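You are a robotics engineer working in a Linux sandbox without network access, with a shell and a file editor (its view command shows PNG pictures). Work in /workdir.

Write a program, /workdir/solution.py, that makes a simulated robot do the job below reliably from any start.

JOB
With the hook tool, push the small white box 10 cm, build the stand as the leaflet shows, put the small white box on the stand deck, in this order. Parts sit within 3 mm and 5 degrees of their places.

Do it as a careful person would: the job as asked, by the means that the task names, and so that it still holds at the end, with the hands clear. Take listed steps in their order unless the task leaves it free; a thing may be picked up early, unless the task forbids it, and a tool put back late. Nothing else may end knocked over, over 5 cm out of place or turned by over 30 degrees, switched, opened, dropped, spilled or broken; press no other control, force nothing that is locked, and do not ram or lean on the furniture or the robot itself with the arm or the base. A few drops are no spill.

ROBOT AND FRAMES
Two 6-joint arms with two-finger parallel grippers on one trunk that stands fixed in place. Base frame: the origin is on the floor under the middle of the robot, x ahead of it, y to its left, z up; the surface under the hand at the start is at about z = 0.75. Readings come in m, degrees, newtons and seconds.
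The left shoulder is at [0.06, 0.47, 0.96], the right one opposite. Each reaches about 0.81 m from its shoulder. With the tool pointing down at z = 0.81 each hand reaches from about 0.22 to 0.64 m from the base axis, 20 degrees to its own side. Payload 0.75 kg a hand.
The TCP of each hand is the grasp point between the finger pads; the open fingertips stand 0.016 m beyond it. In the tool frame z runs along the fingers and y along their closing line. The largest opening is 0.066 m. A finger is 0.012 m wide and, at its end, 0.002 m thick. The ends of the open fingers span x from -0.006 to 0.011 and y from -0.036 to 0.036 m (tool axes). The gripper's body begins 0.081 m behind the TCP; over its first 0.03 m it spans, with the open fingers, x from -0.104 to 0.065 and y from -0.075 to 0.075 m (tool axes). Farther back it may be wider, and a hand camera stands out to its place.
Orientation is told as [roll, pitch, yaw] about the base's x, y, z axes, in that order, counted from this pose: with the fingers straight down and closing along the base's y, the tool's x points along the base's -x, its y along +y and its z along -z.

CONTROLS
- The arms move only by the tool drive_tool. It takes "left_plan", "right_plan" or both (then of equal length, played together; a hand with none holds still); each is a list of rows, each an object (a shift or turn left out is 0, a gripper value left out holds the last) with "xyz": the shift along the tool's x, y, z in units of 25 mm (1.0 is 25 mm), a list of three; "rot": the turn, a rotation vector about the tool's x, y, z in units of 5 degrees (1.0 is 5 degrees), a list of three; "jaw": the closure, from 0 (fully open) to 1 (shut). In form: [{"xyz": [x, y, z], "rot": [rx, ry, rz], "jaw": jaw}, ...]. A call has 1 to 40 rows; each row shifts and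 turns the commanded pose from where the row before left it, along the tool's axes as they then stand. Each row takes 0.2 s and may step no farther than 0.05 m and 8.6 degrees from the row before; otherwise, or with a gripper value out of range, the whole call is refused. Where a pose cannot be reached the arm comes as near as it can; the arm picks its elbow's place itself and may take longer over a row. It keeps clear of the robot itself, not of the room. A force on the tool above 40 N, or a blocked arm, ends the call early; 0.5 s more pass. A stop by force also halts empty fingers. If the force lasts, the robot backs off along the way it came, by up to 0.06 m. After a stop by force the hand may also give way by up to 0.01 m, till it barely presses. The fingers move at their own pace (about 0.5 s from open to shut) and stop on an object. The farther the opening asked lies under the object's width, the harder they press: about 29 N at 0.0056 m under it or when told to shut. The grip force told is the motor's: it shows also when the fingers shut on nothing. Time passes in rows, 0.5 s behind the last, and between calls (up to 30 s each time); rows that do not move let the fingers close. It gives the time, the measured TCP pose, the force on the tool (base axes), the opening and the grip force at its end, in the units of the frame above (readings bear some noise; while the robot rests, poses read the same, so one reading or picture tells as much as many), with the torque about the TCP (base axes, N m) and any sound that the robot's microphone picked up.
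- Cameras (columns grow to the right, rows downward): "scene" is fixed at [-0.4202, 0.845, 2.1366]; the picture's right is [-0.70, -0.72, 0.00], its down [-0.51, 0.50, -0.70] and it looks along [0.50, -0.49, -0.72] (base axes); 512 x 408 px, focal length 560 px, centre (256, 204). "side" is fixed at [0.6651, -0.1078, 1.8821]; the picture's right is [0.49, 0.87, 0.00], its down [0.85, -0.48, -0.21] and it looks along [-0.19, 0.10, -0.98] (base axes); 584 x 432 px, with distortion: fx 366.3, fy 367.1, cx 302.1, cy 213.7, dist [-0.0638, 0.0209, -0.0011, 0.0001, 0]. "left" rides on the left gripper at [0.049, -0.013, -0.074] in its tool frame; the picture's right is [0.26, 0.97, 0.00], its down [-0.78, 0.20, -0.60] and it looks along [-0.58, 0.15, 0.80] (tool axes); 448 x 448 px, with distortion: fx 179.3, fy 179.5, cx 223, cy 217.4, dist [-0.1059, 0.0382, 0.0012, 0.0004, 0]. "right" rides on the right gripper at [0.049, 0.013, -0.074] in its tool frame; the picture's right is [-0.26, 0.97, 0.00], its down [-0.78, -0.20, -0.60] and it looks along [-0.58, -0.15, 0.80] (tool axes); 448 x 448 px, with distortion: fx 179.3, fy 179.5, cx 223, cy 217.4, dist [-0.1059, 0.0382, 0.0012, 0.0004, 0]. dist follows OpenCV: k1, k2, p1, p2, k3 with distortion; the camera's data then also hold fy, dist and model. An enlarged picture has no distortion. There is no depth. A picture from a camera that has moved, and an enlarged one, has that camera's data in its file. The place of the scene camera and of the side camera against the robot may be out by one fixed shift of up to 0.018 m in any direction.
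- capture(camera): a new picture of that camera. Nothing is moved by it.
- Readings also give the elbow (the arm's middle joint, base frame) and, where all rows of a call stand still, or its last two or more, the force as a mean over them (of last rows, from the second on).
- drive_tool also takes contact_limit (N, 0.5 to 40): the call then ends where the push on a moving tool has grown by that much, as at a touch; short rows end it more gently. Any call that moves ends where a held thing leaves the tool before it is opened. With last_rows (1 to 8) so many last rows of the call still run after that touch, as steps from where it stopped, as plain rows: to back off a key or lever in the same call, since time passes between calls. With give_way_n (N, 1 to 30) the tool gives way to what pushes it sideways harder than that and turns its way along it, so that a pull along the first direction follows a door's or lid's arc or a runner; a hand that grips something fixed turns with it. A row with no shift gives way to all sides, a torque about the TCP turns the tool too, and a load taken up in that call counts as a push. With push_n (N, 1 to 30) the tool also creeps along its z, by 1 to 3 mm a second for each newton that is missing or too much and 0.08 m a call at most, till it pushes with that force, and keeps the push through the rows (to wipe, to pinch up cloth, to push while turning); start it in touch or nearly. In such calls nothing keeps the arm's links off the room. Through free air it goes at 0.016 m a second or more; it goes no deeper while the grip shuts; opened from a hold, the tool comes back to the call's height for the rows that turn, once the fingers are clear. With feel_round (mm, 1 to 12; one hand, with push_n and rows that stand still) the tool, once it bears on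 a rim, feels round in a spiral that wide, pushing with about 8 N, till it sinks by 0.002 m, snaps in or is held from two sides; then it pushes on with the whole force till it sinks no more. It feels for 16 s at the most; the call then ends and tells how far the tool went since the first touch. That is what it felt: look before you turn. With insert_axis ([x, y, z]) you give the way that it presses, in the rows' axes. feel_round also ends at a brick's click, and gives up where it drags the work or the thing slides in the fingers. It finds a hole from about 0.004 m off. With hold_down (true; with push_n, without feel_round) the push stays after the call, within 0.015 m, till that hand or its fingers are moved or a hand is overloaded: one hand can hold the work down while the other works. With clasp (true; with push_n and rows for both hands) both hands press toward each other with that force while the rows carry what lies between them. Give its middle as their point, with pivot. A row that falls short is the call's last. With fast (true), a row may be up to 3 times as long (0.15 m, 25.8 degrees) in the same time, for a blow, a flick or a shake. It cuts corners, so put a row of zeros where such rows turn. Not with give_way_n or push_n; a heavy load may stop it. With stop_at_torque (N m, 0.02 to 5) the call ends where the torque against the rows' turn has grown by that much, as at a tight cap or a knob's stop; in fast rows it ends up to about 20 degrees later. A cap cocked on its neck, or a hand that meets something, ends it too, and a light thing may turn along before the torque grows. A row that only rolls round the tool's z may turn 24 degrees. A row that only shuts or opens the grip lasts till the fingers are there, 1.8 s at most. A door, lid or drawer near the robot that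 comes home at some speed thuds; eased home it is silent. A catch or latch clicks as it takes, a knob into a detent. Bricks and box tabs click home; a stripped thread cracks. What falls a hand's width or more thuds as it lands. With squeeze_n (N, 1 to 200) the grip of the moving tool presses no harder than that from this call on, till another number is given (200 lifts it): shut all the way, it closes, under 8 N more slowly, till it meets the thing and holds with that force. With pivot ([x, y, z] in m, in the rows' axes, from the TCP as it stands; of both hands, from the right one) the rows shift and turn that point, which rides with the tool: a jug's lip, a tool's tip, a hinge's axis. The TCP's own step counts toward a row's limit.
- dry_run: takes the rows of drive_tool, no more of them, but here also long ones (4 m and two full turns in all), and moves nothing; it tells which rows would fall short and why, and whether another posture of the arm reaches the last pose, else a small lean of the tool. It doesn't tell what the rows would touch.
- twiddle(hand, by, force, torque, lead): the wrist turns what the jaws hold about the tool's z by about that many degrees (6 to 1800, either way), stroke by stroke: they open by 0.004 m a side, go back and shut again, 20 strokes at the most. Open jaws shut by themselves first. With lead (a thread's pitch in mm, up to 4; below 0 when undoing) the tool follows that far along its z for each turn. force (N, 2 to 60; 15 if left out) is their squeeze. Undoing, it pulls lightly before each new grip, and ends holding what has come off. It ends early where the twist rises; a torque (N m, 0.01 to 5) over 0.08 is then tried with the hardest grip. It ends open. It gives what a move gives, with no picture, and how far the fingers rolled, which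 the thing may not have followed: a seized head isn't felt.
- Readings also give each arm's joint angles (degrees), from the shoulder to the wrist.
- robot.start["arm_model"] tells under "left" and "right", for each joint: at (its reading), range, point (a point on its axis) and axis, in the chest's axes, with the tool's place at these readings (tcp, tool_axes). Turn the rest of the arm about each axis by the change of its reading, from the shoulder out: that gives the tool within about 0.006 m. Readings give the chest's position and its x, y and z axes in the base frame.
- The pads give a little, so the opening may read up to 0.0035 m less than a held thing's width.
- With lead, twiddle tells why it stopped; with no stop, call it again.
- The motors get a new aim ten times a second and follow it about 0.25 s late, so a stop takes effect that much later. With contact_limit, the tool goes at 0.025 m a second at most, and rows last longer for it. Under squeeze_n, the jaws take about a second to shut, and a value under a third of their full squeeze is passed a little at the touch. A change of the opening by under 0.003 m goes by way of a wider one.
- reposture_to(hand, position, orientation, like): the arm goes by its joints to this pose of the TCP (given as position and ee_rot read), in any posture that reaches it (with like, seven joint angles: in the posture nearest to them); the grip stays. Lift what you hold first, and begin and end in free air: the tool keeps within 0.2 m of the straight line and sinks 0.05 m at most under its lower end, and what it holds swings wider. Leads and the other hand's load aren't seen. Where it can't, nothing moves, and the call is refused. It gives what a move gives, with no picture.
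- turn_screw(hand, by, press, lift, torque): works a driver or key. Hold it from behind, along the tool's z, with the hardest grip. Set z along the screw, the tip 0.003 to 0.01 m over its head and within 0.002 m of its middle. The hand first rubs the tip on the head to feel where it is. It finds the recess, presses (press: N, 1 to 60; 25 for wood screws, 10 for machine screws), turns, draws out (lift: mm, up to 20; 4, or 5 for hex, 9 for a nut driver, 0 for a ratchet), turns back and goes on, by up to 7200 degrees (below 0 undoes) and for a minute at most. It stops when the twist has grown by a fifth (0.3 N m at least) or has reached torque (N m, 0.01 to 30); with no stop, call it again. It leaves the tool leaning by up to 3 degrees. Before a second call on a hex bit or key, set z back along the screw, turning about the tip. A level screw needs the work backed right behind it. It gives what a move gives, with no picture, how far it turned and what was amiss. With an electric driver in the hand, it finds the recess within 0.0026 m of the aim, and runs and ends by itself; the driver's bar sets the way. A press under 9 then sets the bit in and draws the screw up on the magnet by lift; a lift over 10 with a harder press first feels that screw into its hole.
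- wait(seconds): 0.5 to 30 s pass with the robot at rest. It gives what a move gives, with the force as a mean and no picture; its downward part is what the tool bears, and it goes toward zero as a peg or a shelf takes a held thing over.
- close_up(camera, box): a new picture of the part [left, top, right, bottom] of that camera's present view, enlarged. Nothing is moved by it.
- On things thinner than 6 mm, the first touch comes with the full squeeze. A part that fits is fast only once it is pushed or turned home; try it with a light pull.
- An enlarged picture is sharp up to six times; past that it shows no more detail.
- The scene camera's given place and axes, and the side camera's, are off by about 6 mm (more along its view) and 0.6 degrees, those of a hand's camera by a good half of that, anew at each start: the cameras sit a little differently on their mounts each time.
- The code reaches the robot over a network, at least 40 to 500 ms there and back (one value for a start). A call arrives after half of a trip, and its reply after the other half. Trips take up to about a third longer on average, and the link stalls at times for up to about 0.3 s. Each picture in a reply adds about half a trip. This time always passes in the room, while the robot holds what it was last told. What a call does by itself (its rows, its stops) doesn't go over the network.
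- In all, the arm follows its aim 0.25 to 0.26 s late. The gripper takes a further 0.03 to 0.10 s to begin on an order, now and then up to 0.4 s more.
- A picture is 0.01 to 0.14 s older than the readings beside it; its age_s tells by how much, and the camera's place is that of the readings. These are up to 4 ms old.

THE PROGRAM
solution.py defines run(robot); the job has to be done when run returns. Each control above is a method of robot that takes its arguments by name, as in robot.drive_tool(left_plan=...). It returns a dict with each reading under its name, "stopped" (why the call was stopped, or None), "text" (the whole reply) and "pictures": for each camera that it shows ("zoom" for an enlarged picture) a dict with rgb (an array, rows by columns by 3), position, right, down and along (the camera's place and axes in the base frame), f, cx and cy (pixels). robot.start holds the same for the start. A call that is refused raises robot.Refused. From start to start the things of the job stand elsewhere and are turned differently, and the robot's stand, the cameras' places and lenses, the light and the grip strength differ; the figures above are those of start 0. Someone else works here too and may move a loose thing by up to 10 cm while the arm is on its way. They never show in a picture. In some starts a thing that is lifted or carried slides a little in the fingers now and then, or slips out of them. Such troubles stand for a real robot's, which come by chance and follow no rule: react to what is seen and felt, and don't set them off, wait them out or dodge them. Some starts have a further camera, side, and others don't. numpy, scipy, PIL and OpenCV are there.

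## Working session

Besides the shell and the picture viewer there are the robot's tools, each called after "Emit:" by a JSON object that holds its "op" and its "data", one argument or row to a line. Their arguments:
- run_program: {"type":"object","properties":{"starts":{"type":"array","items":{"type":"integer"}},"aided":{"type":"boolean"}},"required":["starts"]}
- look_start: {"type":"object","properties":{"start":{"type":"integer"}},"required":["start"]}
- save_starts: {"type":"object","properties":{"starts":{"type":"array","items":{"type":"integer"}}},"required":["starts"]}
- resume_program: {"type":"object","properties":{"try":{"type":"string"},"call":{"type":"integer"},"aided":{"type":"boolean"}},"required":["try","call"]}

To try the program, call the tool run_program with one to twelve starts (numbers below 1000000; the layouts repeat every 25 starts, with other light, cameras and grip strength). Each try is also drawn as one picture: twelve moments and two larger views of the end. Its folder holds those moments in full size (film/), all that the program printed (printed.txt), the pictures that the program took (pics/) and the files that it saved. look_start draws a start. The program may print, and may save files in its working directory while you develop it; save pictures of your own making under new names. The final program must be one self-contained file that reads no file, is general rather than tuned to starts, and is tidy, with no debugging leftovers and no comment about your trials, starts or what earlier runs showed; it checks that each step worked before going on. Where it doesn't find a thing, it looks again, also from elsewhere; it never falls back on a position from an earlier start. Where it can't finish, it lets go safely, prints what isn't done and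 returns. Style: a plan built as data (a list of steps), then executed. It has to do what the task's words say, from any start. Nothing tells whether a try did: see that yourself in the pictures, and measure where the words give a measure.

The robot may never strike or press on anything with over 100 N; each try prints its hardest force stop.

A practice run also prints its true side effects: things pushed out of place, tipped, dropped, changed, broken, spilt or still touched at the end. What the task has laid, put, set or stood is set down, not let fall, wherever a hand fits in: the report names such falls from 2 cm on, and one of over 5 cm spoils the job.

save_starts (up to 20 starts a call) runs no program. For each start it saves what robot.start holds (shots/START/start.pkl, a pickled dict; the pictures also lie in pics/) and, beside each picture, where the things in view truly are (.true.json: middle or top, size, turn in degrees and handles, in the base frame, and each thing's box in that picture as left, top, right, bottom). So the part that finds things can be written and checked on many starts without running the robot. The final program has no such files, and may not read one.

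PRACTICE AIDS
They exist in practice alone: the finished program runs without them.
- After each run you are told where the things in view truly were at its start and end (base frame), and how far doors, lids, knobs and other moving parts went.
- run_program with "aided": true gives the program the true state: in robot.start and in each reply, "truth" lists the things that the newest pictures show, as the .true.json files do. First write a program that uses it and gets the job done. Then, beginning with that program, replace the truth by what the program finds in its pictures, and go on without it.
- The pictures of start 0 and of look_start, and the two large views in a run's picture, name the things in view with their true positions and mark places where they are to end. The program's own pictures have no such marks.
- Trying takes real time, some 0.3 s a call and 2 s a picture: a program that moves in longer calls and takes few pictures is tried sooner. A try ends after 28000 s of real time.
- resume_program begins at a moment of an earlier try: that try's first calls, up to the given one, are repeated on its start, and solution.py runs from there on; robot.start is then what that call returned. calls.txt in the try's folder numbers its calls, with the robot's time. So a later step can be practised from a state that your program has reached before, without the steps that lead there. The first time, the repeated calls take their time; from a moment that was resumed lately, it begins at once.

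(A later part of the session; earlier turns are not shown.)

```bash
cd /workdir; sed -n 1,520p solution.py
```

```text
"""Push the white box with the hook, build the stand of the leaflet and put the box on it.

Things are found by fitting solid models to the pictures of the hand cameras. The same pictures
calibrate the arms, so all poses below are true ones in the base frame, as 4 x 4 matrices.
"""
import contextlib
import copy
import functools
import itertools
import re
from dataclasses import dataclass, replace

import cv2
import numpy as np
from scipy.spatial.transform import Rotation

DEG = np.pi / 180
TABLE = 0.75
X, Y, Z = np.eye(3)


class Failed(Exception):
    """An action did not have its effect."""


# ---------------------------------------------------------------- geometry

def pose(position=(0, 0, 0), axes=None):
    frame = np.eye(4)
    frame[:3, 3] = position
    if axes is not None:
        frame[:3, :3] = axes
    return frame


def turn(vector):
    """The rotation matrix of a rotation vector."""
    return cv2.Rodrigues(np.array(vector, float))[0]


def turn_vector(axes):
    return Rotation.from_matrix(axes[:3, :3]).as_rotvec()


def inverse(frame):
    return np.linalg.inv(frame)


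def place(frame, points):
    return np.asarray(points) @ frame[:3, :3].T + frame[:3, 3]


def twist(six):
    return pose(six[:3], turn(six[3:]))


def untwist(frame):
    return np.r_[frame[:3, 3], turn_vector(frame)]


def flat(x, y, yaw=0.0, z=TABLE):
    return pose((x, y, z), turn(yaw * Z))


def spin(angle):
    return pose(axes=turn(angle * Z))


def shifted(frame, shift):
    return pose(shift) @ frame


def turned(frame, vector, pivot):
    return pose(pivot, turn(vector)) @ pose(-np.asarray(pivot)) @ frame


def between(a, b, share):
    axes = turn(share * turn_vector(b[:3, :3] @ a[:3, :3].T)) @ a[:3, :3]
    return pose(a[:3, 3] + share * (b[:3, 3] - a[:3, 3]), axes)


def length(vectors):
    return np.linalg.norm(vectors, axis=-1)


def unit(vectors):
    return vectors / np.maximum(length(vectors), 1e-12)[..., None]


def bearing(vector):
    return np.arctan2(vector[1], vector[0])


def heading(angle):
    return np.array([np.cos(angle), np.sin(angle), 0.0])


def angle_between(a, b):
    return np.arccos(np.clip(unit(a) @ unit(b), -1, 1))


def swing(a, b):
    """The smallest rotation vector that takes direction a to direction b."""
    return unit(np.cross(a, b) + 1e-10 * X) * angle_between(a, b)


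def solve(residuals, start, scales):
    """Robust least squares with a unit prior on each unknown; one step for each outlier scale."""
    x = np.array(start, float)
    for scale in scales:
        r, weight = residuals(x)
        slope = np.array([residuals(x + 1e-4 * d)[0] - r for d in np.eye(len(x))]).T / 1e-4
        weighted = slope.T * (weight / (1 + (r / scale) ** 2) ** 2)
        x = x - np.linalg.solve(weighted @ slope + np.eye(len(x)), weighted @ r + x)
    return x


# ---------------------------------------------------------------- solids
# A shape is a list of solids. A solid tells its outline as seen from an eye, which rays it stops
# and how far points are from it. An outline is an array with a row for each sample: point,
# tangent, outward direction and contrast. A contrast weighs the log colour inside against that
# outside; EITHER stands for any change of colour.

LIGHT = (1 / 3, 1 / 3, 1 / 3)
DARK = (-1 / 3, -1 / 3, -1 / 3)
EITHER = (0, 0, 0)
YELLOW = (0.6, 0.4, -1)
NOT_YELLOW = (-0.6, -0.4, 1)
HUES = {"red": (1, -1.1, 0.1), "green": (-0.8, 1, -0.2), "blue": (-0.7, -0.3, 1)}


def samples(points, *columns):
    return np.hstack([points] + [np.broadcast_to(column, points.shape) for column in columns])


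def line(a, b, outward, contrast):
    count = int(np.clip(length(b - a) / 0.0015, 2, 30))
    return samples(a + np.outer((np.arange(count) + 0.5) / count, b - a), unit(b - a), outward, contrast)


def circle(centre, axes, radius, contrast):
    angles = np.arange(24) * 15 * DEG
    outward = np.outer(np.cos(angles), axes[:, 0]) + np.outer(np.sin(angles), axes[:, 1])
    return samples(centre + radius * outward, np.cross(axes[:, 2], outward), outward, contrast)


class Hull:
    """A convex solid with six faces. Edges no higher than floor are left out of its outline."""

    def __init__(self, corners, contrast=None, creases=None, floor=-1.0):
        self.corners = np.array(corners, float)
        self.contrasts = (None, contrast, creases)
        index = np.arange(8).reshape(2, 2, 2)
        faces = [index.take(side, axis).ravel() for axis in range(3) for side in (0, 1)]
        quads = self.corners[np.array(faces)]
        normals = unit(np.cross(quads[:, 3] - quads[:, 0], quads[:, 2] - quads[:, 1]))
        outward = ((quads.mean(1) - self.corners.mean(0)) * normals).sum(1)
        self.normals = normals * np.sign(outward)[:, None]
        self.offsets = (quads.mean(1) * self.normals).sum(1)
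        self.edges = []
        for i, j in itertools.combinations(range(6), 2):
            ends = self.corners[np.intersect1d(faces[i], faces[j])]
            if len(ends) and ends[:, 2].max() > floor:
                self.edges.append((i, j, ends))

    def outline(self, eye):
        seen = (self.normals @ eye > self.offsets).astype(int)
        return [line(*ends, self.normals[i] + self.normals[j], self.contrasts[seen[i] + seen[j]])
                for i, j, ends in self.edges if self.contrasts[seen[i] + seen[j]]]

    def stops(self, points, rays):
        rate = rays @ self.normals.T + 1e-12
        share = (self.offsets - 3e-4 - points @ self.normals.T) / rate
        return np.where(rate < 0, share, 0).max(1) < np.where(rate > 0, share, 1).min(1)

    def distance(self, points):
        beyond = points @ self.normals.T - self.offsets
        return length(np.maximum(beyond, 0)) + np.minimum(beyond.max(-1), 0)

    def balls(self):
        low, high = self.corners.min(0) + 0.003, self.corners.max(0) - 0.003
        steps = [np.linspace(a, b, 2 + int((b - a) / 0.02)) for a, b in zip(low, high)]
        return list(itertools.product(*steps, [0.003]))


def block(low, high, *looks, **more):
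    return Hull(list(itertools.product(*zip(low, high))), *looks, **more)


class Rod:
    """A cylinder from a to b, with the contrasts of its sides and of its rims at a and b."""

    def __init__(self, a, b, radius, sides=None, rim_a=None, rim_b=None):
        self.a, self.b, self.radius = np.array(a, float), np.array(b, float), radius
        self.axes, self.span = turn(swing(Z, self.b - self.a)), length(self.b - self.a)
        self.sides, self.rims = sides, ((self.a, rim_a), (self.b, rim_b))

    def outline(self, eye):
        lines = [circle(end, self.axes, self.radius, rim) for end, rim in self.rims if rim]
        toward = ((eye - self.a) @ self.axes)[:2]
        if self.sides and length(toward) > 1.5 * self.radius:
            for sign in (-1, 1):
                out = self.axes @ heading(bearing(toward) + sign * np.arccos(self.radius / length(toward)))
                lines.append(line(self.a + self.radius * out, self.b + self.radius * out, out, self.sides))
        return lines

    def stops(self, points, rays):
        points, rays = (points - self.a) @ self.axes, rays @ self.axes + 1e-12
        rate = (rays[:, :2] ** 2).sum(1)
        nearest = -(points[:, :2] * rays[:, :2]).sum(1) / rate
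        excess = ((points[:, :2] ** 2).sum(1) - (self.radius - 2e-4) ** 2) / rate
        half = np.sqrt(np.maximum(nearest ** 2 - excess, 0))
        ends = np.array([-points[:, 2], self.span - points[:, 2]]) / rays[:, 2]
        return np.maximum(nearest - half, ends.min(0)).clip(1e-3) < np.minimum(nearest + half, ends.max(0)).clip(max=1)

    def distance(self, points):
        points = (points - self.a) @ self.axes
        beyond = np.stack([length(points[..., :2]) - self.radius,
                           abs(points[..., 2] - self.span / 2) - self.span / 2], -1)
        return length(np.maximum(beyond, 0)) + np.minimum(beyond.max(-1), 0)

    def balls(self):
        inset = min(self.radius, self.span / 2) * self.axes[:, 2]
        centres = np.linspace(self.a + inset, self.b - inset, 1 + int(self.span / self.radius))
        return [(*centre, self.radius) for centre in centres]


def upright(at, low, high, radius, *looks, **more):
    return Rod((*at, low), (*at, high), radius, *looks, **more)


class Ball:
    def __init__(self, centre, radius, contrast=None):
        self.centre, self.radius, self.contrast = np.array(centre, float), radius, contrast

    def outline(self, eye):
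        toward = eye - self.centre
        sine = min(self.radius / length(toward), 1)
        rim = (self.centre + sine ** 2 * toward, turn(swing(Z, toward)), self.radius * np.sqrt(1 - sine ** 2))
        return [circle(*rim, self.contrast)] if self.contrast else []

    def stops(self, points, rays):
        share = (((self.centre - points) * rays).sum(1) / (rays ** 2).sum(1)).clip(0, 1)
        return self.distance(points + share[:, None] * rays) < -2e-4

    def distance(self, points):
        return length(points - self.centre) - self.radius

    def balls(self):
        return [(*self.centre, self.radius)]


class Balls:
    """Many balls, each a row of centre and radius, that are only in the way."""

    def __init__(self, rows):
        self.rows = rows

    def stops(self, points, rays):
        share = (((self.rows[:, None, :3] - points) * rays).sum(2) / (rays ** 2).sum(1)).clip(0, 1)
        return (length(points + share[..., None] * rays - self.rows[:, None, :3]) < self.rows[:, 3:]).any(0)

    def distance(self, points):
        return (length(points[..., None, :] - self.rows[:, :3]) - self.rows[:, 3]).min(-1)

    def balls(self):
        return self.rows


class Print:
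    """A polygon printed on a solid."""

    def __init__(self, corners, contrast):
        self.corners = np.array(corners, float)
        self.lines = [line(a, b, (a + b) / 2 - self.corners.mean(0), contrast)
                      for a, b in zip(self.corners, np.roll(self.corners, 1, 0))]

    def outline(self, eye):
        return self.lines

    def stops(self, points, rays):
        return np.zeros(len(points), bool)

    def distance(self, points):
        return np.full(points.shape[:-1], np.inf)

    def balls(self):
        return []


def hidden(points, eye, bodies):
    """Which points are hidden from the eye by the bodies, each a shape with its pose."""
    result = np.zeros(len(points), bool)
    for shape, frame in bodies:
        local = place(inverse(frame), points)
        rays = place(inverse(frame), eye) - local
        for solid in shape:
            result |= solid.stops(local, rays)
    return result


def distance(points, shape, frame):
    local = place(inverse(frame), points)
    return np.min([solid.distance(local) for solid in shape], 0)


@functools.lru_cache(64)
def balls_of(*solids):
    return np.array([ball for solid in solids for ball in solid.balls()])


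def cover(shape, frame):
    """Centres and radii of balls that stand for a shape."""
    balls = balls_of(*shape)
    return np.c_[place(frame, balls[:, :3]), balls[:, 3]]


def gaps_to(balls, bodies):
    """The gap from each set of balls to each body, as far as it is under 5 cm."""
    gaps = np.full((len(bodies), *balls.shape[:-1]), 0.05)
    for row, body in zip(gaps, bodies):
        own = cover(*body)
        middle = own[:, :3].mean(0)
        near = length(balls[..., :3] - middle) - balls[..., 3] < (length(own[:, :3] - middle) + own[:, 3]).max() + 0.05
        row[near] = np.minimum(0.05, distance(balls[near][:, :3], *body) - balls[near][:, 3])
    return gaps.min(-1).T


def surround(shape, frame, margin):
    """Points round a shape, a margin away from it."""
    balls = cover(shape, frame)
    return np.vstack([balls[:, :3] + np.outer(balls[:, 3] + margin, way) for way in (X, Y, -X, -Y)])


# ---------------------------------------------------------------- fitting shapes to pictures

class Picture:
    """A picture without distortion, the pose of its camera and the bodies that block its view."""

    def __init__(self, shot, camera, blinds=()):
        self.rgb = shot["rgb"]
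        self.smooth = cv2.GaussianBlur(self.rgb.astype(np.float32), (0, 0), 0.7)
        self.focus, self.middle = shot["f"], np.array([shot["cx"], shot["cy"]]) - 0.5
        self.camera, self.blinds = camera, list(blinds)

    @property
    def eye(self):
        return self.camera[:3, 3]

    def pixels(self, points):
        local = (points - self.eye) @ self.camera[:3, :3]
        return local[..., :2] / np.maximum(local[..., 2:], 1e-3) * self.focus + self.middle

    def shows(self, points, bodies=()):
        pixels = self.pixels(points)
        inside = ((pixels > 2) & (pixels < np.array(self.rgb.shape[1::-1]) - 3)).all(-1)
        return inside & ~hidden(points, self.eye, self.blinds + list(bodies))

    def colours(self, pixels):
        grid = np.clip(pixels, -1e4, 1e4).astype(np.float32).reshape(len(pixels), -1, 2)
        colours = cv2.remap(self.smooth, grid, None, cv2.INTER_LINEAR, borderMode=cv2.BORDER_REPLICATE)
        return colours.reshape(*pixels.shape[:-1], 3)

    def outline(self, shape, frame):
        """The outline of a shape: points in its frame, and their pixels, normals and contrasts."""
        eye = place(inverse(frame), self.eye)
        rows = np.vstack([part for solid in shape for part in solid.outline(eye)])
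        rows = rows[~hidden(rows[:, :3], eye, [(shape, pose())])]
        pixels = self.pixels(place(frame, rows[:, :3]))
        along, out = (self.pixels(place(frame, rows[:, :3] + 1e-4 * rows[:, k:k + 3])) - pixels for k in (3, 6))
        normals = unit(along[:, ::-1] * (1, -1))
        return rows[:, :3], pixels, normals * np.sign((normals * out).sum(1))[:, None], rows[:, 9:]

    def edges(self, pixels, normals, contrasts, reach):
        """The best edge within reach of each outline sample, and how clear it is (0 to 1)."""
        steps = np.arange(-int(reach) - 3, int(reach) + 4)
        across = pixels[:, None] + steps[:, None] * normals[:, None]
        along = (normals[:, ::-1] * (1, -1))[:, None]
        profile = np.mean([self.colours(across + side * along) for side in (-1.5, 0, 1.5)], 0)
        drop = np.log(profile[:, :-2] + 12) - np.log(profile[:, 2:] + 12)
        signed = contrasts.any(1)[:, None]
        response = np.where(signed, (drop * contrasts[:, None]).sum(2), length(drop) / 1.7)
        inner = response[:, 2:-2]
        peaks = (inner >= response[:, 1:-3]) & (inner >= response[:, 3:-1])
        score = peaks * np.minimum(inner, 0.25 + 0.2 * inner) * np.exp(-0.5 * (steps[3:-3] / reach) ** 2)
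        window = score.argmax(1)[:, None] + np.arange(5)
        slope = length(profile[:, :-2] - profile[:, 2:]) * (response > 0)
        mass = np.take_along_axis(slope, window, 1) ** 2 + 1e-9
        offset = (mass * steps[1:-1][window]).sum(1) / mass.sum(1)
        strength = np.take_along_axis(response, window, 1)[:, 2] * (score.max(1) > 0)
        return pixels + offset[:, None] * normals, np.clip((strength - 0.025) / 0.08, 0, 1)


@dataclass
class Fit:
    pose: np.ndarray
    quality: float = 0.0
    shown: float = 0.0
    hits: int = 0


def fit(shape, guess, doubt, pictures, reach=0.004, about=None, bodies=()):
    """Move a shape from a guess till its outline lies on the edges in the pictures.

    doubt holds the guess's deviations along and round the axes of the frame about (the shape's
    own if left out); edges are sought reach metres wide. The quality is the share of the visible
    outline that ends on an edge.
    """
    about = guess if about is None else about
    doubt, local = np.array(doubt, float), inverse(about) @ guess
    x, result = np.zeros(6), Fit(guess)

    def residuals(y):
        frame = about @ twist(y * doubt) @ local
        gaps = [((picture.pixels(place(frame, points)) - edge) * normals).sum(1) / width
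                for picture, points, normals, width, edge, _ in matches]
        return np.concatenate(gaps), 4 * np.concatenate([match[-1] for match in matches])

    for share in (1, 0.8, 0.6, 0.4, 0.2, 0, 0):
        matches, result.shown = [], 0
        for picture in pictures:
            outline = picture.outline(shape, result.pose)
            shown = picture.shows(place(result.pose, outline[0]), bodies)
            points, pixels, normals, contrasts = (column[shown] for column in outline)
            result.shown = max(result.shown, shown.sum() / max(len(shown), 1))
            if len(points) > 10:
                scale = picture.focus / np.median(length(place(result.pose, points) - picture.eye))
                width = 2.5 * np.clip(reach * scale / 2.5, 1, 20) ** share
                matches.append((picture, points, normals, width, *picture.edges(pixels, normals, contrasts, width)))
        if not matches:
            return Fit(guess)
        x = solve(residuals, x, (0.7, 0.4, 0.25))
        result.pose = about @ twist(x * doubt) @ local
    gaps, weights = residuals(x)
    result.hits = np.sum((abs(gaps) < 0.5) & (weights > 0.8))
    result.quality = result.hits / len(gaps)
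    return result


def refit(shape, guess, doubt, picture, about, bodies=(), tries=13):
    """Fit a shape roughly, then finely; while that turns out poorly, start again beside the guess."""
    steps = [step for step in np.diag(doubt) / 2 if step @ ([1] * 3 + [0.04] * 3) > 0.0018]
    best = Fit(guess)
    for step in ([np.zeros(6)] + [sign * step for step in steps for sign in (1, -1)])[:tries]:
        found = Fit(about @ twist(step) @ inverse(about) @ guess)
        for reach in (0.018, 0.006, 0.002) if doubt[2] > 0.02 else (0.006, 0.002):
            found = fit(shape, found.pose, doubt, [picture], reach, found.pose @ inverse(guess) @ about, bodies)
        if found.quality > best.quality + 0.04:
            best = found
        if best.quality > 0.8:
            break
    return best


# ---------------------------------------------------------------- shapes
# Each frame lies in the middle of the thing's underside; the hook's is where its two axes meet.

SOCKETS = [(x, y) for x in (-0.052, 0.052) for y in (-0.038, 0.038)]
PINS = {"red": (-0.074, 0.05), "green": (0.074, 0.05), "blue": (0.074, -0.05)}
POST_BODIES = {"red": 0.045, "green": 0.032, "blue": 0.02}
BASE_TOP, SOCKET_TOP, SPIGOT, SHOULDER, LEG_TOP = 0.0114, 0.028, 0.014, 0.0685, 0.076
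DECK_TOP, PIN_TOP, HANDLE = 0.008, 0.019, np.array([0, 0.057, 0.032])
BOX_SIDE, PIPE = 0.068, 0.0195
BOX_TAGS = (0xED70, 0x539D, 0x5F15, 0xCE4B, 0xFDFB, 0x9787)  # the 4 x 4 cells on its lid, sides and underside
SQUARE = np.array([(-1, -1), (-1, 1), (1, 1), (1, -1)])
HOOK_MARKS = np.array([(0.137, 0, 0), (0, 0.1255, 0)])


def post_shape(colour):
    body = POST_BODIES[colour]
    return [upright((0, 0), 0, body, 0.008, HUES[colour], HUES[colour], EITHER),
            upright((0, 0), body, body + 0.005, 0.0024, DARK), Ball((0, 0, body + 0.013), 0.008, EITHER)]


def hook_shape():
    angles = np.linspace(-50, 50, 6) * DEG
    arc = (PIPE + 2e-4) * np.c_[0 * angles, np.sin(angles), np.cos(angles)]
    mark = np.vstack([arc - 0.017 * X, arc[::-1] + 0.017 * X])
    return [Rod(0.07 * X, 0.44 * X, PIPE, LIGHT, None, EITHER), Rod(0.07 * Y, 0.19 * Y, PIPE, LIGHT, None, EITHER),
            Rod(0.025 * X, 0.07 * X, 0.023), Rod(0.025 * Y, 0.07 * Y, 0.023), Ball((0.012, 0.012, 0), 0.025),
            Print(mark + HOOK_MARKS[0], DARK), Print(mark[:, [1, 0, 2]] + HOOK_MARKS[1], DARK)]


def leaflet_shape():
    """The sheet with its three boldest drawings, and the block that it leans on."""
    sheet = turn(60 * DEG * X).T / 1000
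    drawings = [([(-198.4, 190), (-163.8, 216.4), (-106.9, 191.7), (-138.8, 165.3)], DARK),
                ([(2.2, 210.8), (34.8, 234.8), (95, 210.8), (63.4, 185.7)], YELLOW),
                (SQUARE * (46, 33.2) + (149.2, 63.6), YELLOW)]
    corners = np.array(list(itertools.product((-210, 210), (0, 301), (-3, 0))))
    return ([Hull(corners @ sheet), block((-0.2, 0.1, 0), (0.2, 0.19, 0.12))]
            + [Print(np.array(polygon) @ sheet[:2], contrast) for polygon, contrast in drawings])


def wedges(opening, back, front, *looks):
    """A piece of both fingers between two cross sections, each given as z, x span and y span."""
    return [Hull([(x, side * (opening / 2 + y), z) for z, xs, ys in (back, front) for x in xs for y in ys],
                 *looks, floor=back[0]) for side in (-1, 1)]


def finger_blinds(opening):
    """What the fingers hide from their camera, with a margin."""
    knuckle = (-0.022, (-0.0165, 0.0165), (0.0025, 0.02))
    return (wedges(opening, knuckle, (0.017, (-0.003, 0.0087), (-0.0008, 0.0025)))
            + wedges(opening, (-0.085, (-0.036, 0.017), (0.007, 0.045)), knuckle)
            + wedges(opening, (-0.055, (0, 0.023), (0.006, 0.036)), (-0.033, (0, 0.021), (0.005, 0.028)))
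            + [block((-0.11, -0.08, -0.12), (0.025, 0.08, -0.07))])


BASE = ([block((-0.08, -0.06, 0), (0.08, 0.06, BASE_TOP), DARK, floor=0)]
        + [upright(at, BASE_TOP, SOCKET_TOP, 0.011, EITHER, None, LIGHT) for at in SOCKETS]
        + [upright(at, SOCKET_TOP - 1e-4, SOCKET_TOP, 0.006, rim_b=DARK) for at in SOCKETS])
LEG = [upright((0, 0), 0, 0.002, 0.0046, None, EITHER), upright((0, 0), 0.002, SPIGOT, 0.006, EITHER, EITHER),
       upright((0, 0), SPIGOT, SHOULDER, 0.009, EITHER, EITHER, EITHER),
       upright((0, 0), SHOULDER, 0.0745, 0.004, EITHER, EITHER), upright((0, 0), 0.0745, LEG_TOP, 0.0028, rim_b=EITHER)]
DECK = ([block((-0.086, -0.062, 0), (0.086, 0.062, DECK_TOP), YELLOW, EITHER),
         block((-0.025, 0.052, DECK_TOP), (0.025, 0.062, HANDLE[2]), EITHER, EITHER, floor=DECK_TOP)]
        + [upright(at, DECK_TOP - 1e-4, DECK_TOP, 0.0044, rim_b=DARK) for at in SOCKETS]
        + [upright(at, DECK_TOP, PIN_TOP, 0.0028, NOT_YELLOW, NOT_YELLOW, EITHER) for at in PINS.values()])
BOX = ([block((-BOX_SIDE / 2, -BOX_SIDE / 2, 0), (BOX_SIDE / 2, BOX_SIDE / 2, BOX_SIDE), EITHER, EITHER, floor=0),
```

```bash
cd /workdir; sed -n 520,1020p solution.py
```

```text
BOX = ([block((-BOX_SIDE / 2, -BOX_SIDE / 2, 0), (BOX_SIDE / 2, BOX_SIDE / 2, BOX_SIDE), EITHER, EITHER, floor=0),
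        Print(np.c_[0.017 * SQUARE, [BOX_SIDE] * 4], DARK)]
       + [Print(np.c_[[BOX_SIDE / 2] * 4, 0.017 * SQUARE + (0, BOX_SIDE / 2)] @ turn(k * 90 * DEG * Z), DARK)
          for k in range(4)])
HOOK = hook_shape()
TRAY = ([block((-0.105, -0.12, 0), (0.105, 0.12, 0.004)), Print(np.c_[SQUARE * (0.1035, 0.118), [0.013] * 4], DARK)]
        + [block((x - 0.002, -0.12, 0), (x + 0.002, 0.12, 0.012)) for x in (-0.103, 0.103)]
        + [block((-0.105, y - 0.002, 0), (0.105, y + 0.002, 0.012)) for y in (-0.118, 0.118)])
LEG_TRAY = TRAY + [upright(at, 0.004, 0.02, 0.0105) for at in SQUARE * (0.052, 0.055)]
STAND = [block((-0.086, -0.062, 0), (0.086, 0.062, 0.155))]
LEAFLET = leaflet_shape()


# ---------------------------------------------------------------- seeking shapes in pictures

def edge_maps(picture, zoom):
    """For a contrast, maps of how clear an edge lies near each pixel, one for each of 16 normals."""
    logs = np.log(cv2.resize(picture.smooth, None, fx=zoom, fy=zoom, interpolation=cv2.INTER_AREA) + 12)
    slopes = np.array([cv2.Sobel(logs, -1, 1, 0), cv2.Sobel(logs, -1, 0, 1)]) / 4
    angles = np.arange(16) * np.pi / 8
    drops = -np.tensordot(np.c_[np.cos(angles), np.sin(angles)].astype(np.float32), slopes, 1)
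    rows, columns = np.indices(logs.shape[:2])
    pixels = (np.c_[columns.ravel(), rows.ravel()] + 0.5) / zoom - 0.5
    ahead = place(picture.camera, 0.2 * np.c_[(pixels - picture.middle) / picture.focus, [1] * len(pixels)])
    blind = ~picture.shows(ahead).reshape(rows.shape)

    @functools.cache
    def maps(contrast):
        response = drops @ np.float32(contrast) if any(contrast) else length(drops) / 1.7
        clear = np.clip((response - 0.7 * abs(np.roll(response, 4, 0)) - 0.025) / 0.08, 0, 1)
        near = np.array([cv2.blur(cv2.dilate(layer, np.ones((3, 3))), (3, 3)) for layer in clear])
        near[:, blind] = 0.3
        return np.pad(near, ((0, 0), (1, 1), (1, 1)), constant_values=0.3)

    return maps


def guesses(shape, stances, picture, middle, span, count):
    """The poses on the table, within span of a point, at which a shape's outline best meets edges.

    Each stance is a pose in which the shape can rest, with the order of its symmetry about the vertical.
    """
    balls = cover(shape, pose())[:, :3]
    centre = (balls.min(0) + balls.max(0)) / 2
    radius = length(balls - centre).max()
    step = np.clip(radius / 16, 0.0025, 0.01)
    zoom = min(1, 2.5 * length(middle - picture.eye) / (step * picture.focus))
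    maps, ranked = edge_maps(picture, zoom), []
    tiles = int(np.ceil(span / (24 * step)))
    width = 2 * span / tiles
    steps = np.arange(-width / 2, width / 2, step)
    shifts = np.array(list(itertools.product(steps, steps, [0])))
    offsets = (np.arange(tiles) + 0.5) * width - span
    for (stance, fold), x, y in itertools.product(stances, offsets, offsets):
        for yaw in np.linspace(0, 2 * np.pi / fold, 1 + int(4 * radius / step / fold), endpoint=False):
            frame = flat(middle[0] + x, middle[1] + y, yaw) @ shifted(stance, -place(stance, centre) * (1, 1, 0))
            outline = picture.outline(shape, frame)
            points, _, normals, contrasts = (column[::1 + len(column) // 90] for column in outline)
            sectors = np.round(bearing(normals.T) * 8 / np.pi).astype(int) % 16
            pixels = ((picture.pixels(place(frame, points)[:, None] + shifts) + 0.5) * zoom + 1).astype(int)
            scores = np.zeros(len(shifts))
            for contrast, sector, (columns, rows) in zip(contrasts, sectors, pixels.transpose(0, 2, 1)):
                layer = maps(tuple(contrast))[sector]
                scores += layer.take(np.ravel_multi_index((rows, columns), layer.shape, "clip")) / len(points)
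            ranked.append((scores.max(), shifted(frame, shifts[scores.argmax()])))
    kept = []
    for _, frame in sorted(ranked, key=lambda entry: -entry[0]):
        if len(kept) < count and all(length(place(frame, balls) - place(other, balls)).max() > 4 * step
                                     for other in kept):
            kept.append(frame)
    return kept


# ---------------------------------------------------------------- the arms

UPPER_ARM, FOREARM, HAND = np.array([0.06, 0, 0.3]), 0.3, 0.1998
DOWN = np.diag([-1.0, 1.0, -1.0])
WIDEST = 0.066
JOINT_RANGE = np.array([[-150, -60, 26, -150, 16, -168], [150, 68, 165, 150, 120, 168]]) * DEG
STIFFNESS = np.array([43, 265, 227, 10, 37, 10])
FRICTION = np.array([[-0.12, -0.39, -0.62, -0.2, -0.2, -0.2], [0.12, 0.3, -0.08, 0.2, 0.1, 0.2]]) * DEG
SLACK, SINKING = 0.08 * DEG, np.array([0, 1, 1, 0, 0, 0])
SAG_PER_REACH = np.array([[0, -4.15, 0, 0, 0, 0], [0, -1.18, 0, 0, 0, 0]]) * DEG
FINGER_BALLS = np.array([(x, y, z, radius) for xs, y, z, radius in [
    ((0, 6), 1.5, 14, 2), ((-2, 6), 3.5, 7, 3), ((-4, 7), 5, 0, 4), ((-6, 8), 8, -10, 5.5),
    ((-8, 8), 11, -22, 8), ((-10, 10), 17, -40, 12), ((-12, 4), 24, -62, 17)] for x in xs]) / 1000
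BODY_BALLS = np.array([(x, y, -100, 21) for x in (-18, 18) for y in (-56, -28, 0, 28, 56)]
                      + [(x, y, -100, 22) for x in (-84, -55) for y in (-15, 15)]
                      + [(56, -12, -90, 26), (56, 12, -90, 26), (-55, 0, -135, 42), (0, 0, -140, 48)]) / 1000


def attitude(yaw, tilt=0.0, roll=0.0):
    """Tool axes with the fingers tilted from straight down toward yaw, then rolled sideways."""
    return turn(yaw * Z) @ turn(roll * X) @ turn(-tilt * Y) @ DOWN


def eased(count):
    """Shares of a way, one for each row, that start and end softly."""
    return (1 - np.cos(np.pi * np.arange(1, count + 1) / count)) / 2


class Link:
    """The robot, its latest readings and whether a part was last heard to click home rather than come loose."""

    def __init__(self, robot):
        self.robot, self.readings, self.clicked = robot, dict(robot.start), False

    def call(self, control, **arguments):
        try:
            reply = getattr(self.robot, control)(**arguments)
        except self.robot.Refused as refusal:
            raise Failed(f"{control} was refused: {refusal}") from refusal
        self.readings.update(reply)
        for sound in re.findall(r"snap|click|pop", str(reply.get("heard"))):
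            self.clicked = sound != "pop"
        return reply


class Arm:
    """One arm. True joint angles are those read plus offsets; aim is the pose last commanded."""

    def __init__(self, link, side):
        self.link, self.side = link, side
        self.sign = 1 if side == "left" else -1
        self.shoulder = np.array([0.06, 0.47 * self.sign, 0.96])
        self.lens = link.robot.start["pictures"][side]
        axes = Rotation.from_matrix(np.array([self.lens[key] for key in ("right", "down", "along")]).T).as_matrix()
        self.nominal_mount = self.mount = inverse(self.reading) @ pose(self.lens["position"], axes)
        self.offsets, self.lean, self.trim = np.zeros(6), np.zeros(6), np.zeros(3)
        self.aim = self.reading
        self.load, self.grip, self.hold = None, None, None

    def read(self, name):
        return self.link.readings[f"{self.side}_{name}"]

    @property
    def reading(self):
        return pose(self.read("position"), Rotation.from_euler("xyz", self.read("ee_rot"), True).as_matrix() @ DOWN)

    @property
    def joints(self):
        return self.backward(self.reading) + self.offsets

    @property
    def tool(self):
        return self.forward(self.joints)

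    @property
    def opening(self):
        return self.read("grip_width")

    @property
    def holds(self):
        return self.load is not None and abs(self.opening - self.grip.width) < 0.006

    def links(self, joints):
        """The elbow, the wrist and the tool's pose."""
        waist = turn(joints[0] * Z)
        forearm = waist @ turn((joints[1] + joints[2]) * Y)
        elbow = self.shoulder + waist @ turn(joints[1] * Y) @ UPPER_ARM
        wrist = elbow + FOREARM * forearm[:, 2]
        axes = forearm @ turn(joints[3] * Z) @ turn(joints[4] * Y) @ turn(joints[5] * Z)
        return elbow, wrist, pose(wrist + HAND * axes[:, 2], axes)

    def forward(self, joints):
        return self.links(joints)[2]

    def backward(self, tool):
        """The joint angles for a pose of the tool; beyond reach, those of the outstretched arm."""
        wrist = tool[:3, 3] - HAND * tool[:3, 2] - self.shoulder
        span, upper, crook = length(wrist), length(UPPER_ARM), np.arctan2(UPPER_ARM[0], UPPER_ARM[2])
        lift = np.arccos(np.clip((upper ** 2 + span ** 2 - FOREARM ** 2) / (2 * upper * span), -1, 1))
        bend = np.arccos(np.clip((span ** 2 - upper ** 2 - FOREARM ** 2) / (2 * upper * FOREARM), -1, 1))
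        arm = bearing(wrist), np.arccos(wrist[2] / span) - lift - crook, bend + crook
        rest = (turn(arm[0] * Z) @ turn((arm[1] + arm[2]) * Y)).T @ tool[:3, :3]
        return np.r_[arm, bearing(rest[:, 2]), np.arccos(min(rest[2, 2], 1)), np.arctan2(rest[2, 1], -rest[2, 0])]

    def leeway(self, tool):
        """How far the joints stay from the ends of their range at a pose; below zero it is out of reach."""
        read = self.backward(tool) - self.offsets
        return min((read - JOINT_RANGE[0]).min(), (JOINT_RANGE[1] - read).min())

    def raised(self, joints, height):
        """Joint angles with the tool lifted to a height, and drawn in where the arm is too short for that."""
        _, wrist, tool = self.links(joints)
        lift = (height - tool[2, 3]) * Z
        if lift[2] <= 0:
            return joints
        wrist = wrist + lift - self.shoulder
        excess = max(0, length(wrist[:2]) - np.sqrt(0.59 ** 2 - wrist[2] ** 2))
        return np.clip(self.backward(shifted(tool, lift - excess * heading(bearing(wrist)))), *JOINT_RANGE)

    def balls(self, joints, opening=None):
        """Centres and radii of balls that cover the hand and the arm."""
        finger = FINGER_BALLS + (0, (self.opening if opening is None else opening) / 2, 0, 0)
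        hand = np.vstack([finger, finger * (1, -1, 1, 1), BODY_BALLS])
        elbow, wrist, tool = self.links(joints)
        arm = np.linspace(wrist, elbow, 6)
        return np.vstack([np.c_[place(tool, hand[:, :3]), hand[:, 3]], np.c_[arm, [0.045] * len(arm)]])

    def lag(self, joints):
        """How far each motor has to aim beyond its joint, against sag and friction, for the way that it leans."""
        reach = length((place(self.forward(joints), -HAND / 2 * Z) - self.shoulder)[:2])
        falling, rising = FRICTION + reach * SAG_PER_REACH
        return (rising + falling + self.lean * (rising - falling)) / 2

    def strain(self, force, point):
        """How far each motor has to aim beyond its joint for the tool to exert a force at a point."""
        joints = self.joints
        local = place(inverse(self.forward(joints)), point)
        levers = np.array([place(self.forward(joints + 1e-6 * d), local) - point for d in np.eye(6)]) / 1e-6
        return levers @ force / STIFFNESS

    def rows(self, path, strain=0.0):
        """The rows that lead the joints along a path; the first takes up the friction."""
        rows, before = [], self.joints
        self.lean = (path[min(2, len(path) - 1)] - before) / SLACK
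        for joints in [before, *path]:
            self.lean = np.clip(self.lean + (joints - before) / SLACK * (len(path) > 1), -1, 1)
            rows += self.rows_to(shifted(self.forward(joints - self.offsets + self.lag(joints) + strain), self.trim))
            before = joints
        return rows

    def rows_to(self, aim):
        start, way = self.aim, untwist(inverse(self.aim) @ aim)
        count, rows = 1 + int(max(length(way[:3]) / 0.048, length(way[3:]) / (8.4 * DEG))), []
        for index in range(count):
            goal = between(start, aim, (index + 1) / count)
            step, self.aim = untwist(inverse(self.aim) @ goal), goal
            rows.append({"xyz": (step[:3] / 0.025).tolist(), "rot": (step[3:] / (5 * DEG)).tolist()})
        return rows

    def drive(self, rows, **options):
        for first in range(0, len(rows), 40):
            self.heed(self.link.call("drive_tool", **{f"{self.side}_plan": rows[first:first + 40]}, **options))

    def heed(self, reply):
        """After a move that was cut short, aim so that the arm sinks no farther."""
        if reply["stopped"] or "out of reach" in reply["text"]:
            self.lean = SINKING
            self.aim = self.forward(self.joints - self.offsets + self.lag(self.joints))
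            self.command()
            raise Failed(f"the {self.side} arm was stopped ({reply['stopped'] or 'out of reach'})")

    def follow(self, path, rests=0):
        """Lead the joints along a path; an outstretched arm, whose friction can trip the force stop, then goes on."""
        for last in (False, False, False, True):
            try:
                return self.drive(self.rows(path) + [{}] * rests)
            except Failed as trouble:
                if last or "force" not in str(trouble) or self.joints[2] > 58 * DEG:
                    raise
                path = path[length(path - self.joints).argmin():]

    def glide(self, goal, pace=0.01):
        """Move the tool straight to a pose, with steps of about pace."""
        start = self.tool
        way = untwist(inverse(start) @ goal)
        count = 2 + int(max(length(way[:3]), 0.2 * length(way[3:])) / pace)
        path = [between(start, goal, share) for share in eased(count)]
        if min(map(self.leeway, path)) < -8 * DEG:
            raise Failed(f"the {self.side} arm can't reach that far")
        self.follow([self.backward(tool) for tool in path], rests=1)

    def rise(self, height, pace=0.01):
        self.glide(self.forward(self.raised(self.joints, self.tool[2, 3] + height)), pace)

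    def nudge(self, goal):
        """Make a small move as an absolute command, which is finer than rows, and let the arm come to rest."""
        rows = self.rows([self.backward(goal)])
        if not self.anchor():
            self.drive(rows)
        self.link.call("wait", seconds=0.5)

    def settle(self, goal, tolerance, points=((0, 0, 0),)):
        """Take out what friction and load have left of the way to a pose, as judged at points of the tool."""
        for attempt in range(5):
            self.nudge(goal)
            misses = place(goal, points) - place(self.tool, points)
            worst, miss = length(misses * (1, 1, 0.5)).max(), misses.mean(0)
            if worst < tolerance + 0.0001 * attempt:
                return
            self.trim = np.clip(self.trim + 0.8 * miss - 0.6 * miss.clip(-0.0008, 0.0008), -0.01, 0.01)
        if worst > tolerance + 0.002:
            raise Failed(f"the {self.side} hand doesn't get to its place")

    def open_to(self, opening):
        self.drive([{"jaw": float(np.clip(1 - opening / WIDEST, 0, 1))}, {}])

    def shut(self, squeeze):
        self.drive([{"jaw": 1.0}] + [{}] * 4, squeeze_n=squeeze)

    def press(self, goal, force, point):
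        """Aim at a pose, and so far beyond it that a point of the tool bears down with a force."""
        self.drive(self.rows([self.backward(goal)], self.strain(-force * Z, point)) + [{}])

    def command(self):
        """Command the present aim as an absolute pose; returns the reply, or None if that is refused."""
        angles = Rotation.from_matrix(self.aim[:3, :3] @ DOWN).as_euler("xyz", True)
        with contextlib.suppress(Failed):
            return self.link.call("reposture_to", hand=self.side, position=self.aim[:3, 3].tolist(),
                                  orientation=angles.tolist(), like=list(self.read("joint angles")))

    def anchor(self):
        """Command the present aim anew, since rows only add to it; tells whether that was possible."""
        reply = self.command()
        if reply:
            self.heed(reply)
        return bool(reply)

    def picture(self, points):
        """An enlarged picture of the place of some points."""
        tool, lens = self.tool, self.lens
        local = place(inverse(tool @ self.mount), points)
        slopes = (local[:, :2] / np.maximum(local[:, 2:], 0.01)).clip(-1.5, 1.5)
        spread = (slopes ** 2).sum(1, keepdims=True)
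        bent = slopes * (1 + lens["dist"][0] * spread + lens["dist"][1] * spread ** 2)
        size = min(lens["rgb"].shape[:2])
        pixels = (bent * lens["f"] + (lens["cx"], lens["cy"])).clip(0, size)
        half = np.clip(np.ptp(pixels, axis=0).max() / 2 + 6, size / 9, size / 2)
        middle = np.clip((pixels.min(0) + pixels.max(0)) / 2, half, size - half)
        box = [int(edge) for edge in np.r_[middle - half, middle + half]]
        shot = self.link.call("close_up", camera=self.side, box=box)["pictures"]["zoom"]
        return Picture(shot, tool @ self.mount, [(finger_blinds(self.opening), tool)])


# ---------------------------------------------------------------- things and how they are gripped

RESTING = (0.01, 0.01, 0.0005, 0.003, 0.003, 0.1)
LARGE = (0.01, 0.01, 0.002, 0.015, 0.015, 0.1)
STANDING = (0.01, 0.01, 0.003, 0.04, 0.04, 0.1)
LOOSE = (0.015, 0.015, 0.015, 0.08, 0.08, 0.1)
FALLEN = (0.012, 0.012, 0.005, 0.15, 0.15, 0.12)
ROUND = 24
PAD = np.array([0.003, 0, 0.008])


@dataclass(eq=False)
class Grip:
    """The tool's pose in a thing's frame, the opening on the way there and when holding, and a sideways entry."""
    tool: np.ndarray
    opening: float
    width: float
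    cost: float = 0.0
    entry: float = 0.0


def pinch(point, axes, *more):
    return Grip(pose(point - axes @ PAD, axes), *more)


def rod_grips(height, width, *others):
    """Steep grips suit a standing rod; flat ones, with the fingertips and also at other heights, suit a lying one."""
    steep = [pinch(height * Z, attitude(0, tilt * DEG), 0.036, width, abs(tilt - 24) / 100)
             for tilt in (25, 10, -10, 40)]
    return steep + [pinch(at * Z - 0.0035 * axes[:, 2], axes, 0.028, width, 0.8 + 20 * abs(at - height))
                    for at in (height, *others) for tilt in (55, -55, 90, -90) for axes in [attitude(0, tilt * DEG)]]


def knob_grips(knobs, height, width):
    """Grips on round knobs, by which a thing can be drawn over the table."""
    return [pinch(np.r_[at, height], attitude(yaw * DEG, tilt * DEG), width + 0.024, width, tilt / 200)
            for at in knobs for yaw in range(0, 360, 20) for tilt in (10, 25, 40)]


def edge_grip(tilt, depth, cost):
    """A grip on the box, which is wider than the fingertips open but fits in farther up the fingers.

    They cross the upright edges of its front face a depth below the top; the more aslant, the less they squeeze it out.
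    """
    side = np.sign(tilt)
    axes = attitude((1 - side) * 90 * DEG, tilt * DEG)
    crossing = axes @ (0.0025 + 0.0123 * side, 0, -0.004)
    return Grip(pose((BOX_SIDE / 2, 0, BOX_SIDE - depth) - crossing, axes), WIDEST, 0.058, cost, -0.024 * side)


BOX_GRIPS = [edge_grip(-30, 0.032, 0), edge_grip(-40, 0.028, 0.1), edge_grip(-20, 0.032, 0.3),
             edge_grip(25, 0.026, 0.9), edge_grip(-10, 0.032, 1.2)]
DECK_GRIPS = [pinch(HANDLE - 0.011 * Z, attitude(yaw * DEG, tilt * DEG, roll * DEG), 0.032, 0.009,
                    abs(tilt) / 200 + abs(roll) / 40)
              for yaw in (0, 180) for tilt in (-30, -15, 0, 15, 30) for roll in (-7, 0, 7)]
HOOK_GRIPS = [pinch(0.155 * X - (0.007 - abs(roll) * 0.00023) * axes[:, 2], axes, 0.06 - abs(roll) * 0.00034, 0.038,
                    abs(roll) / 120 + abs(tilt) / 200)
              for yaw in (0, 180) for tilt in (-25, -12, 0, 12, 25) for roll in (-24, -12, 0, 12, 24)
              for axes in [attitude(yaw * DEG, tilt * DEG, roll * DEG)]]
HOOK_KNOBS = ([pinch(0.05 * Y, attitude(90 * DEG, tilt * DEG), 0.064, 0.045, tilt / 200) for tilt in (18, 30, 42)]
              + [replace(grip, tool=shifted(grip.tool, along * X), cost=grip.cost + 5)
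                 for along in (0.12, 0.24) for grip in HOOK_GRIPS[2::5]])


@dataclass(eq=False)
class Thing:
    """A thing: where the search for it begins, its symmetry, how it may rest and, once seen, where it is."""
    name: str
    shape: list
    near: tuple
    fold: int
    doubt: tuple = RESTING
    grips: list = ()
    lift: float = 0.0
    squeeze: float = 200
    colour: str = None
    knobs: list = ()
    support: "Thing" = None
    local: np.ndarray = None
    home: np.ndarray = None
    facing: tuple = (1, 0, 0)
    fallen: bool = False
    picture: Picture = None

    @property
    def known(self):
        return self.local is not None and (self.support is None or self.support.known)

    @property
    def pose(self):
        return self.local if self.support is None else self.support.pose @ self.local

    @pose.setter
    def pose(self, frame):
        self.local = frame if self.support is None else inverse(self.support.pose) @ frame

    def stands_on(self, other):
        return self.support is not None and (self.support is other or self.support.stands_on(other))

    def rest_on(self, support):
        frame, self.support = self.pose, support
        self.pose = frame

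    def lose(self):
        if self.known:
            self.facing = self.pose[:3, 0]
        self.near, self.support, self.local = self.middle[:2], None, None

    @property
    def centre(self):
        points = balls_of(*self.shape)[:, :3]
        return (points.min(0) + points.max(0)) / 2

    @property
    def radius(self):
        return length(balls_of(*self.shape)[:, :3] - self.centre).max()

    @property
    def middle(self):
        return place(self.pose, self.centre) if self.known else np.r_[self.near, TABLE]

    @property
    def slant(self):
        """How far from straight above it is seen best."""
        return (42 if self.fold == ROUND else 25) * DEG

    @property
    def spins(self):
        return [spin(2 * np.pi * index / self.fold) for index in range(self.fold)]

    @property
    def stances(self):
        """The poses in which it can rest, each with the order of its symmetry about the vertical."""
        if self.fold == ROUND:
            return [(pose(self.lift * Z), np.inf), (pose(0.011 * Z, turn(90 * DEG * Y)), 1)]
        return [(pose(self.lift * Z), self.fold)]

    def unspun(self, frame):
        """Of the poses that look like a given one, the one that is turned least from how it last stood."""
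        return max((frame @ turning for turning in self.spins), key=lambda each: each[:3, 0] @ self.facing)

    def seen(self, guess, picture, bodies, **options):
        """Fit it near a guess; if it has fallen it may lean on something, and a rod that lies is tried end for end."""
        middle = place(guess, self.centre)
        doubt = np.maximum(self.doubt, FALLEN).clip(self.radius / 8) if self.fallen else self.doubt
        starts = [guess] + [turned(guess, np.pi * Z, middle)] * int(self.fold == ROUND and guess[2, 2] < 0.5)
        fits = [refit(self.shape, start, doubt, picture, pose(middle), bodies, **options) for start in starts]
        for found in fits:
            found.quality *= min(1, found.shown / (0.2 if self.known else 0.4)) * self.has_colour(found.pose, picture)
        return max(fits, key=lambda found: found.quality)

    def has_colour(self, frame, picture):
        """Whether a picture shows the colour that it would have at a pose."""
        if not self.colour:
            return True
        low = place(frame, np.outer(np.linspace(0.002, 0.012, 6), Z))
        face = low + 0.007 * unit(np.cross(frame[:3, 2], np.cross(picture.eye - low, frame[:3, 2])))
        logs = np.median(np.log(picture.colours(picture.pixels(face)) + 12), 0)
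        hues = {name: logs @ hue for name, hue in HUES.items()}
        return max(hues, key=hues.get) == self.colour and hues[self.colour] > 0.12


def tipped(box):
    """Read the tag on the box's upper face. If that isn't the lid, returns the box's pose with x toward the lid."""
    cells = [(x, y, BOX_SIDE) for x, y in itertools.product(np.linspace(0.0085, -0.0085, 4), repeat=2)]
    matches = []
    for tag, turning in itertools.product(BOX_TAGS, box.spins):
        points = place(box.pose @ turning, cells)
        greys = box.picture.colours(box.picture.pixels(points)).mean(1)
        agree = (greys > (greys.min() + greys.max()) / 2) == [bit == "1" for bit in f"{tag:016b}"]
        matches.append((np.sum(agree | ~box.picture.shows(points)), tag, box.pose @ turning))
    count, tag, frame = max(matches, key=lambda match: match[0])
    return frame if count >= 14 and tag != BOX_TAGS[0] else None
```

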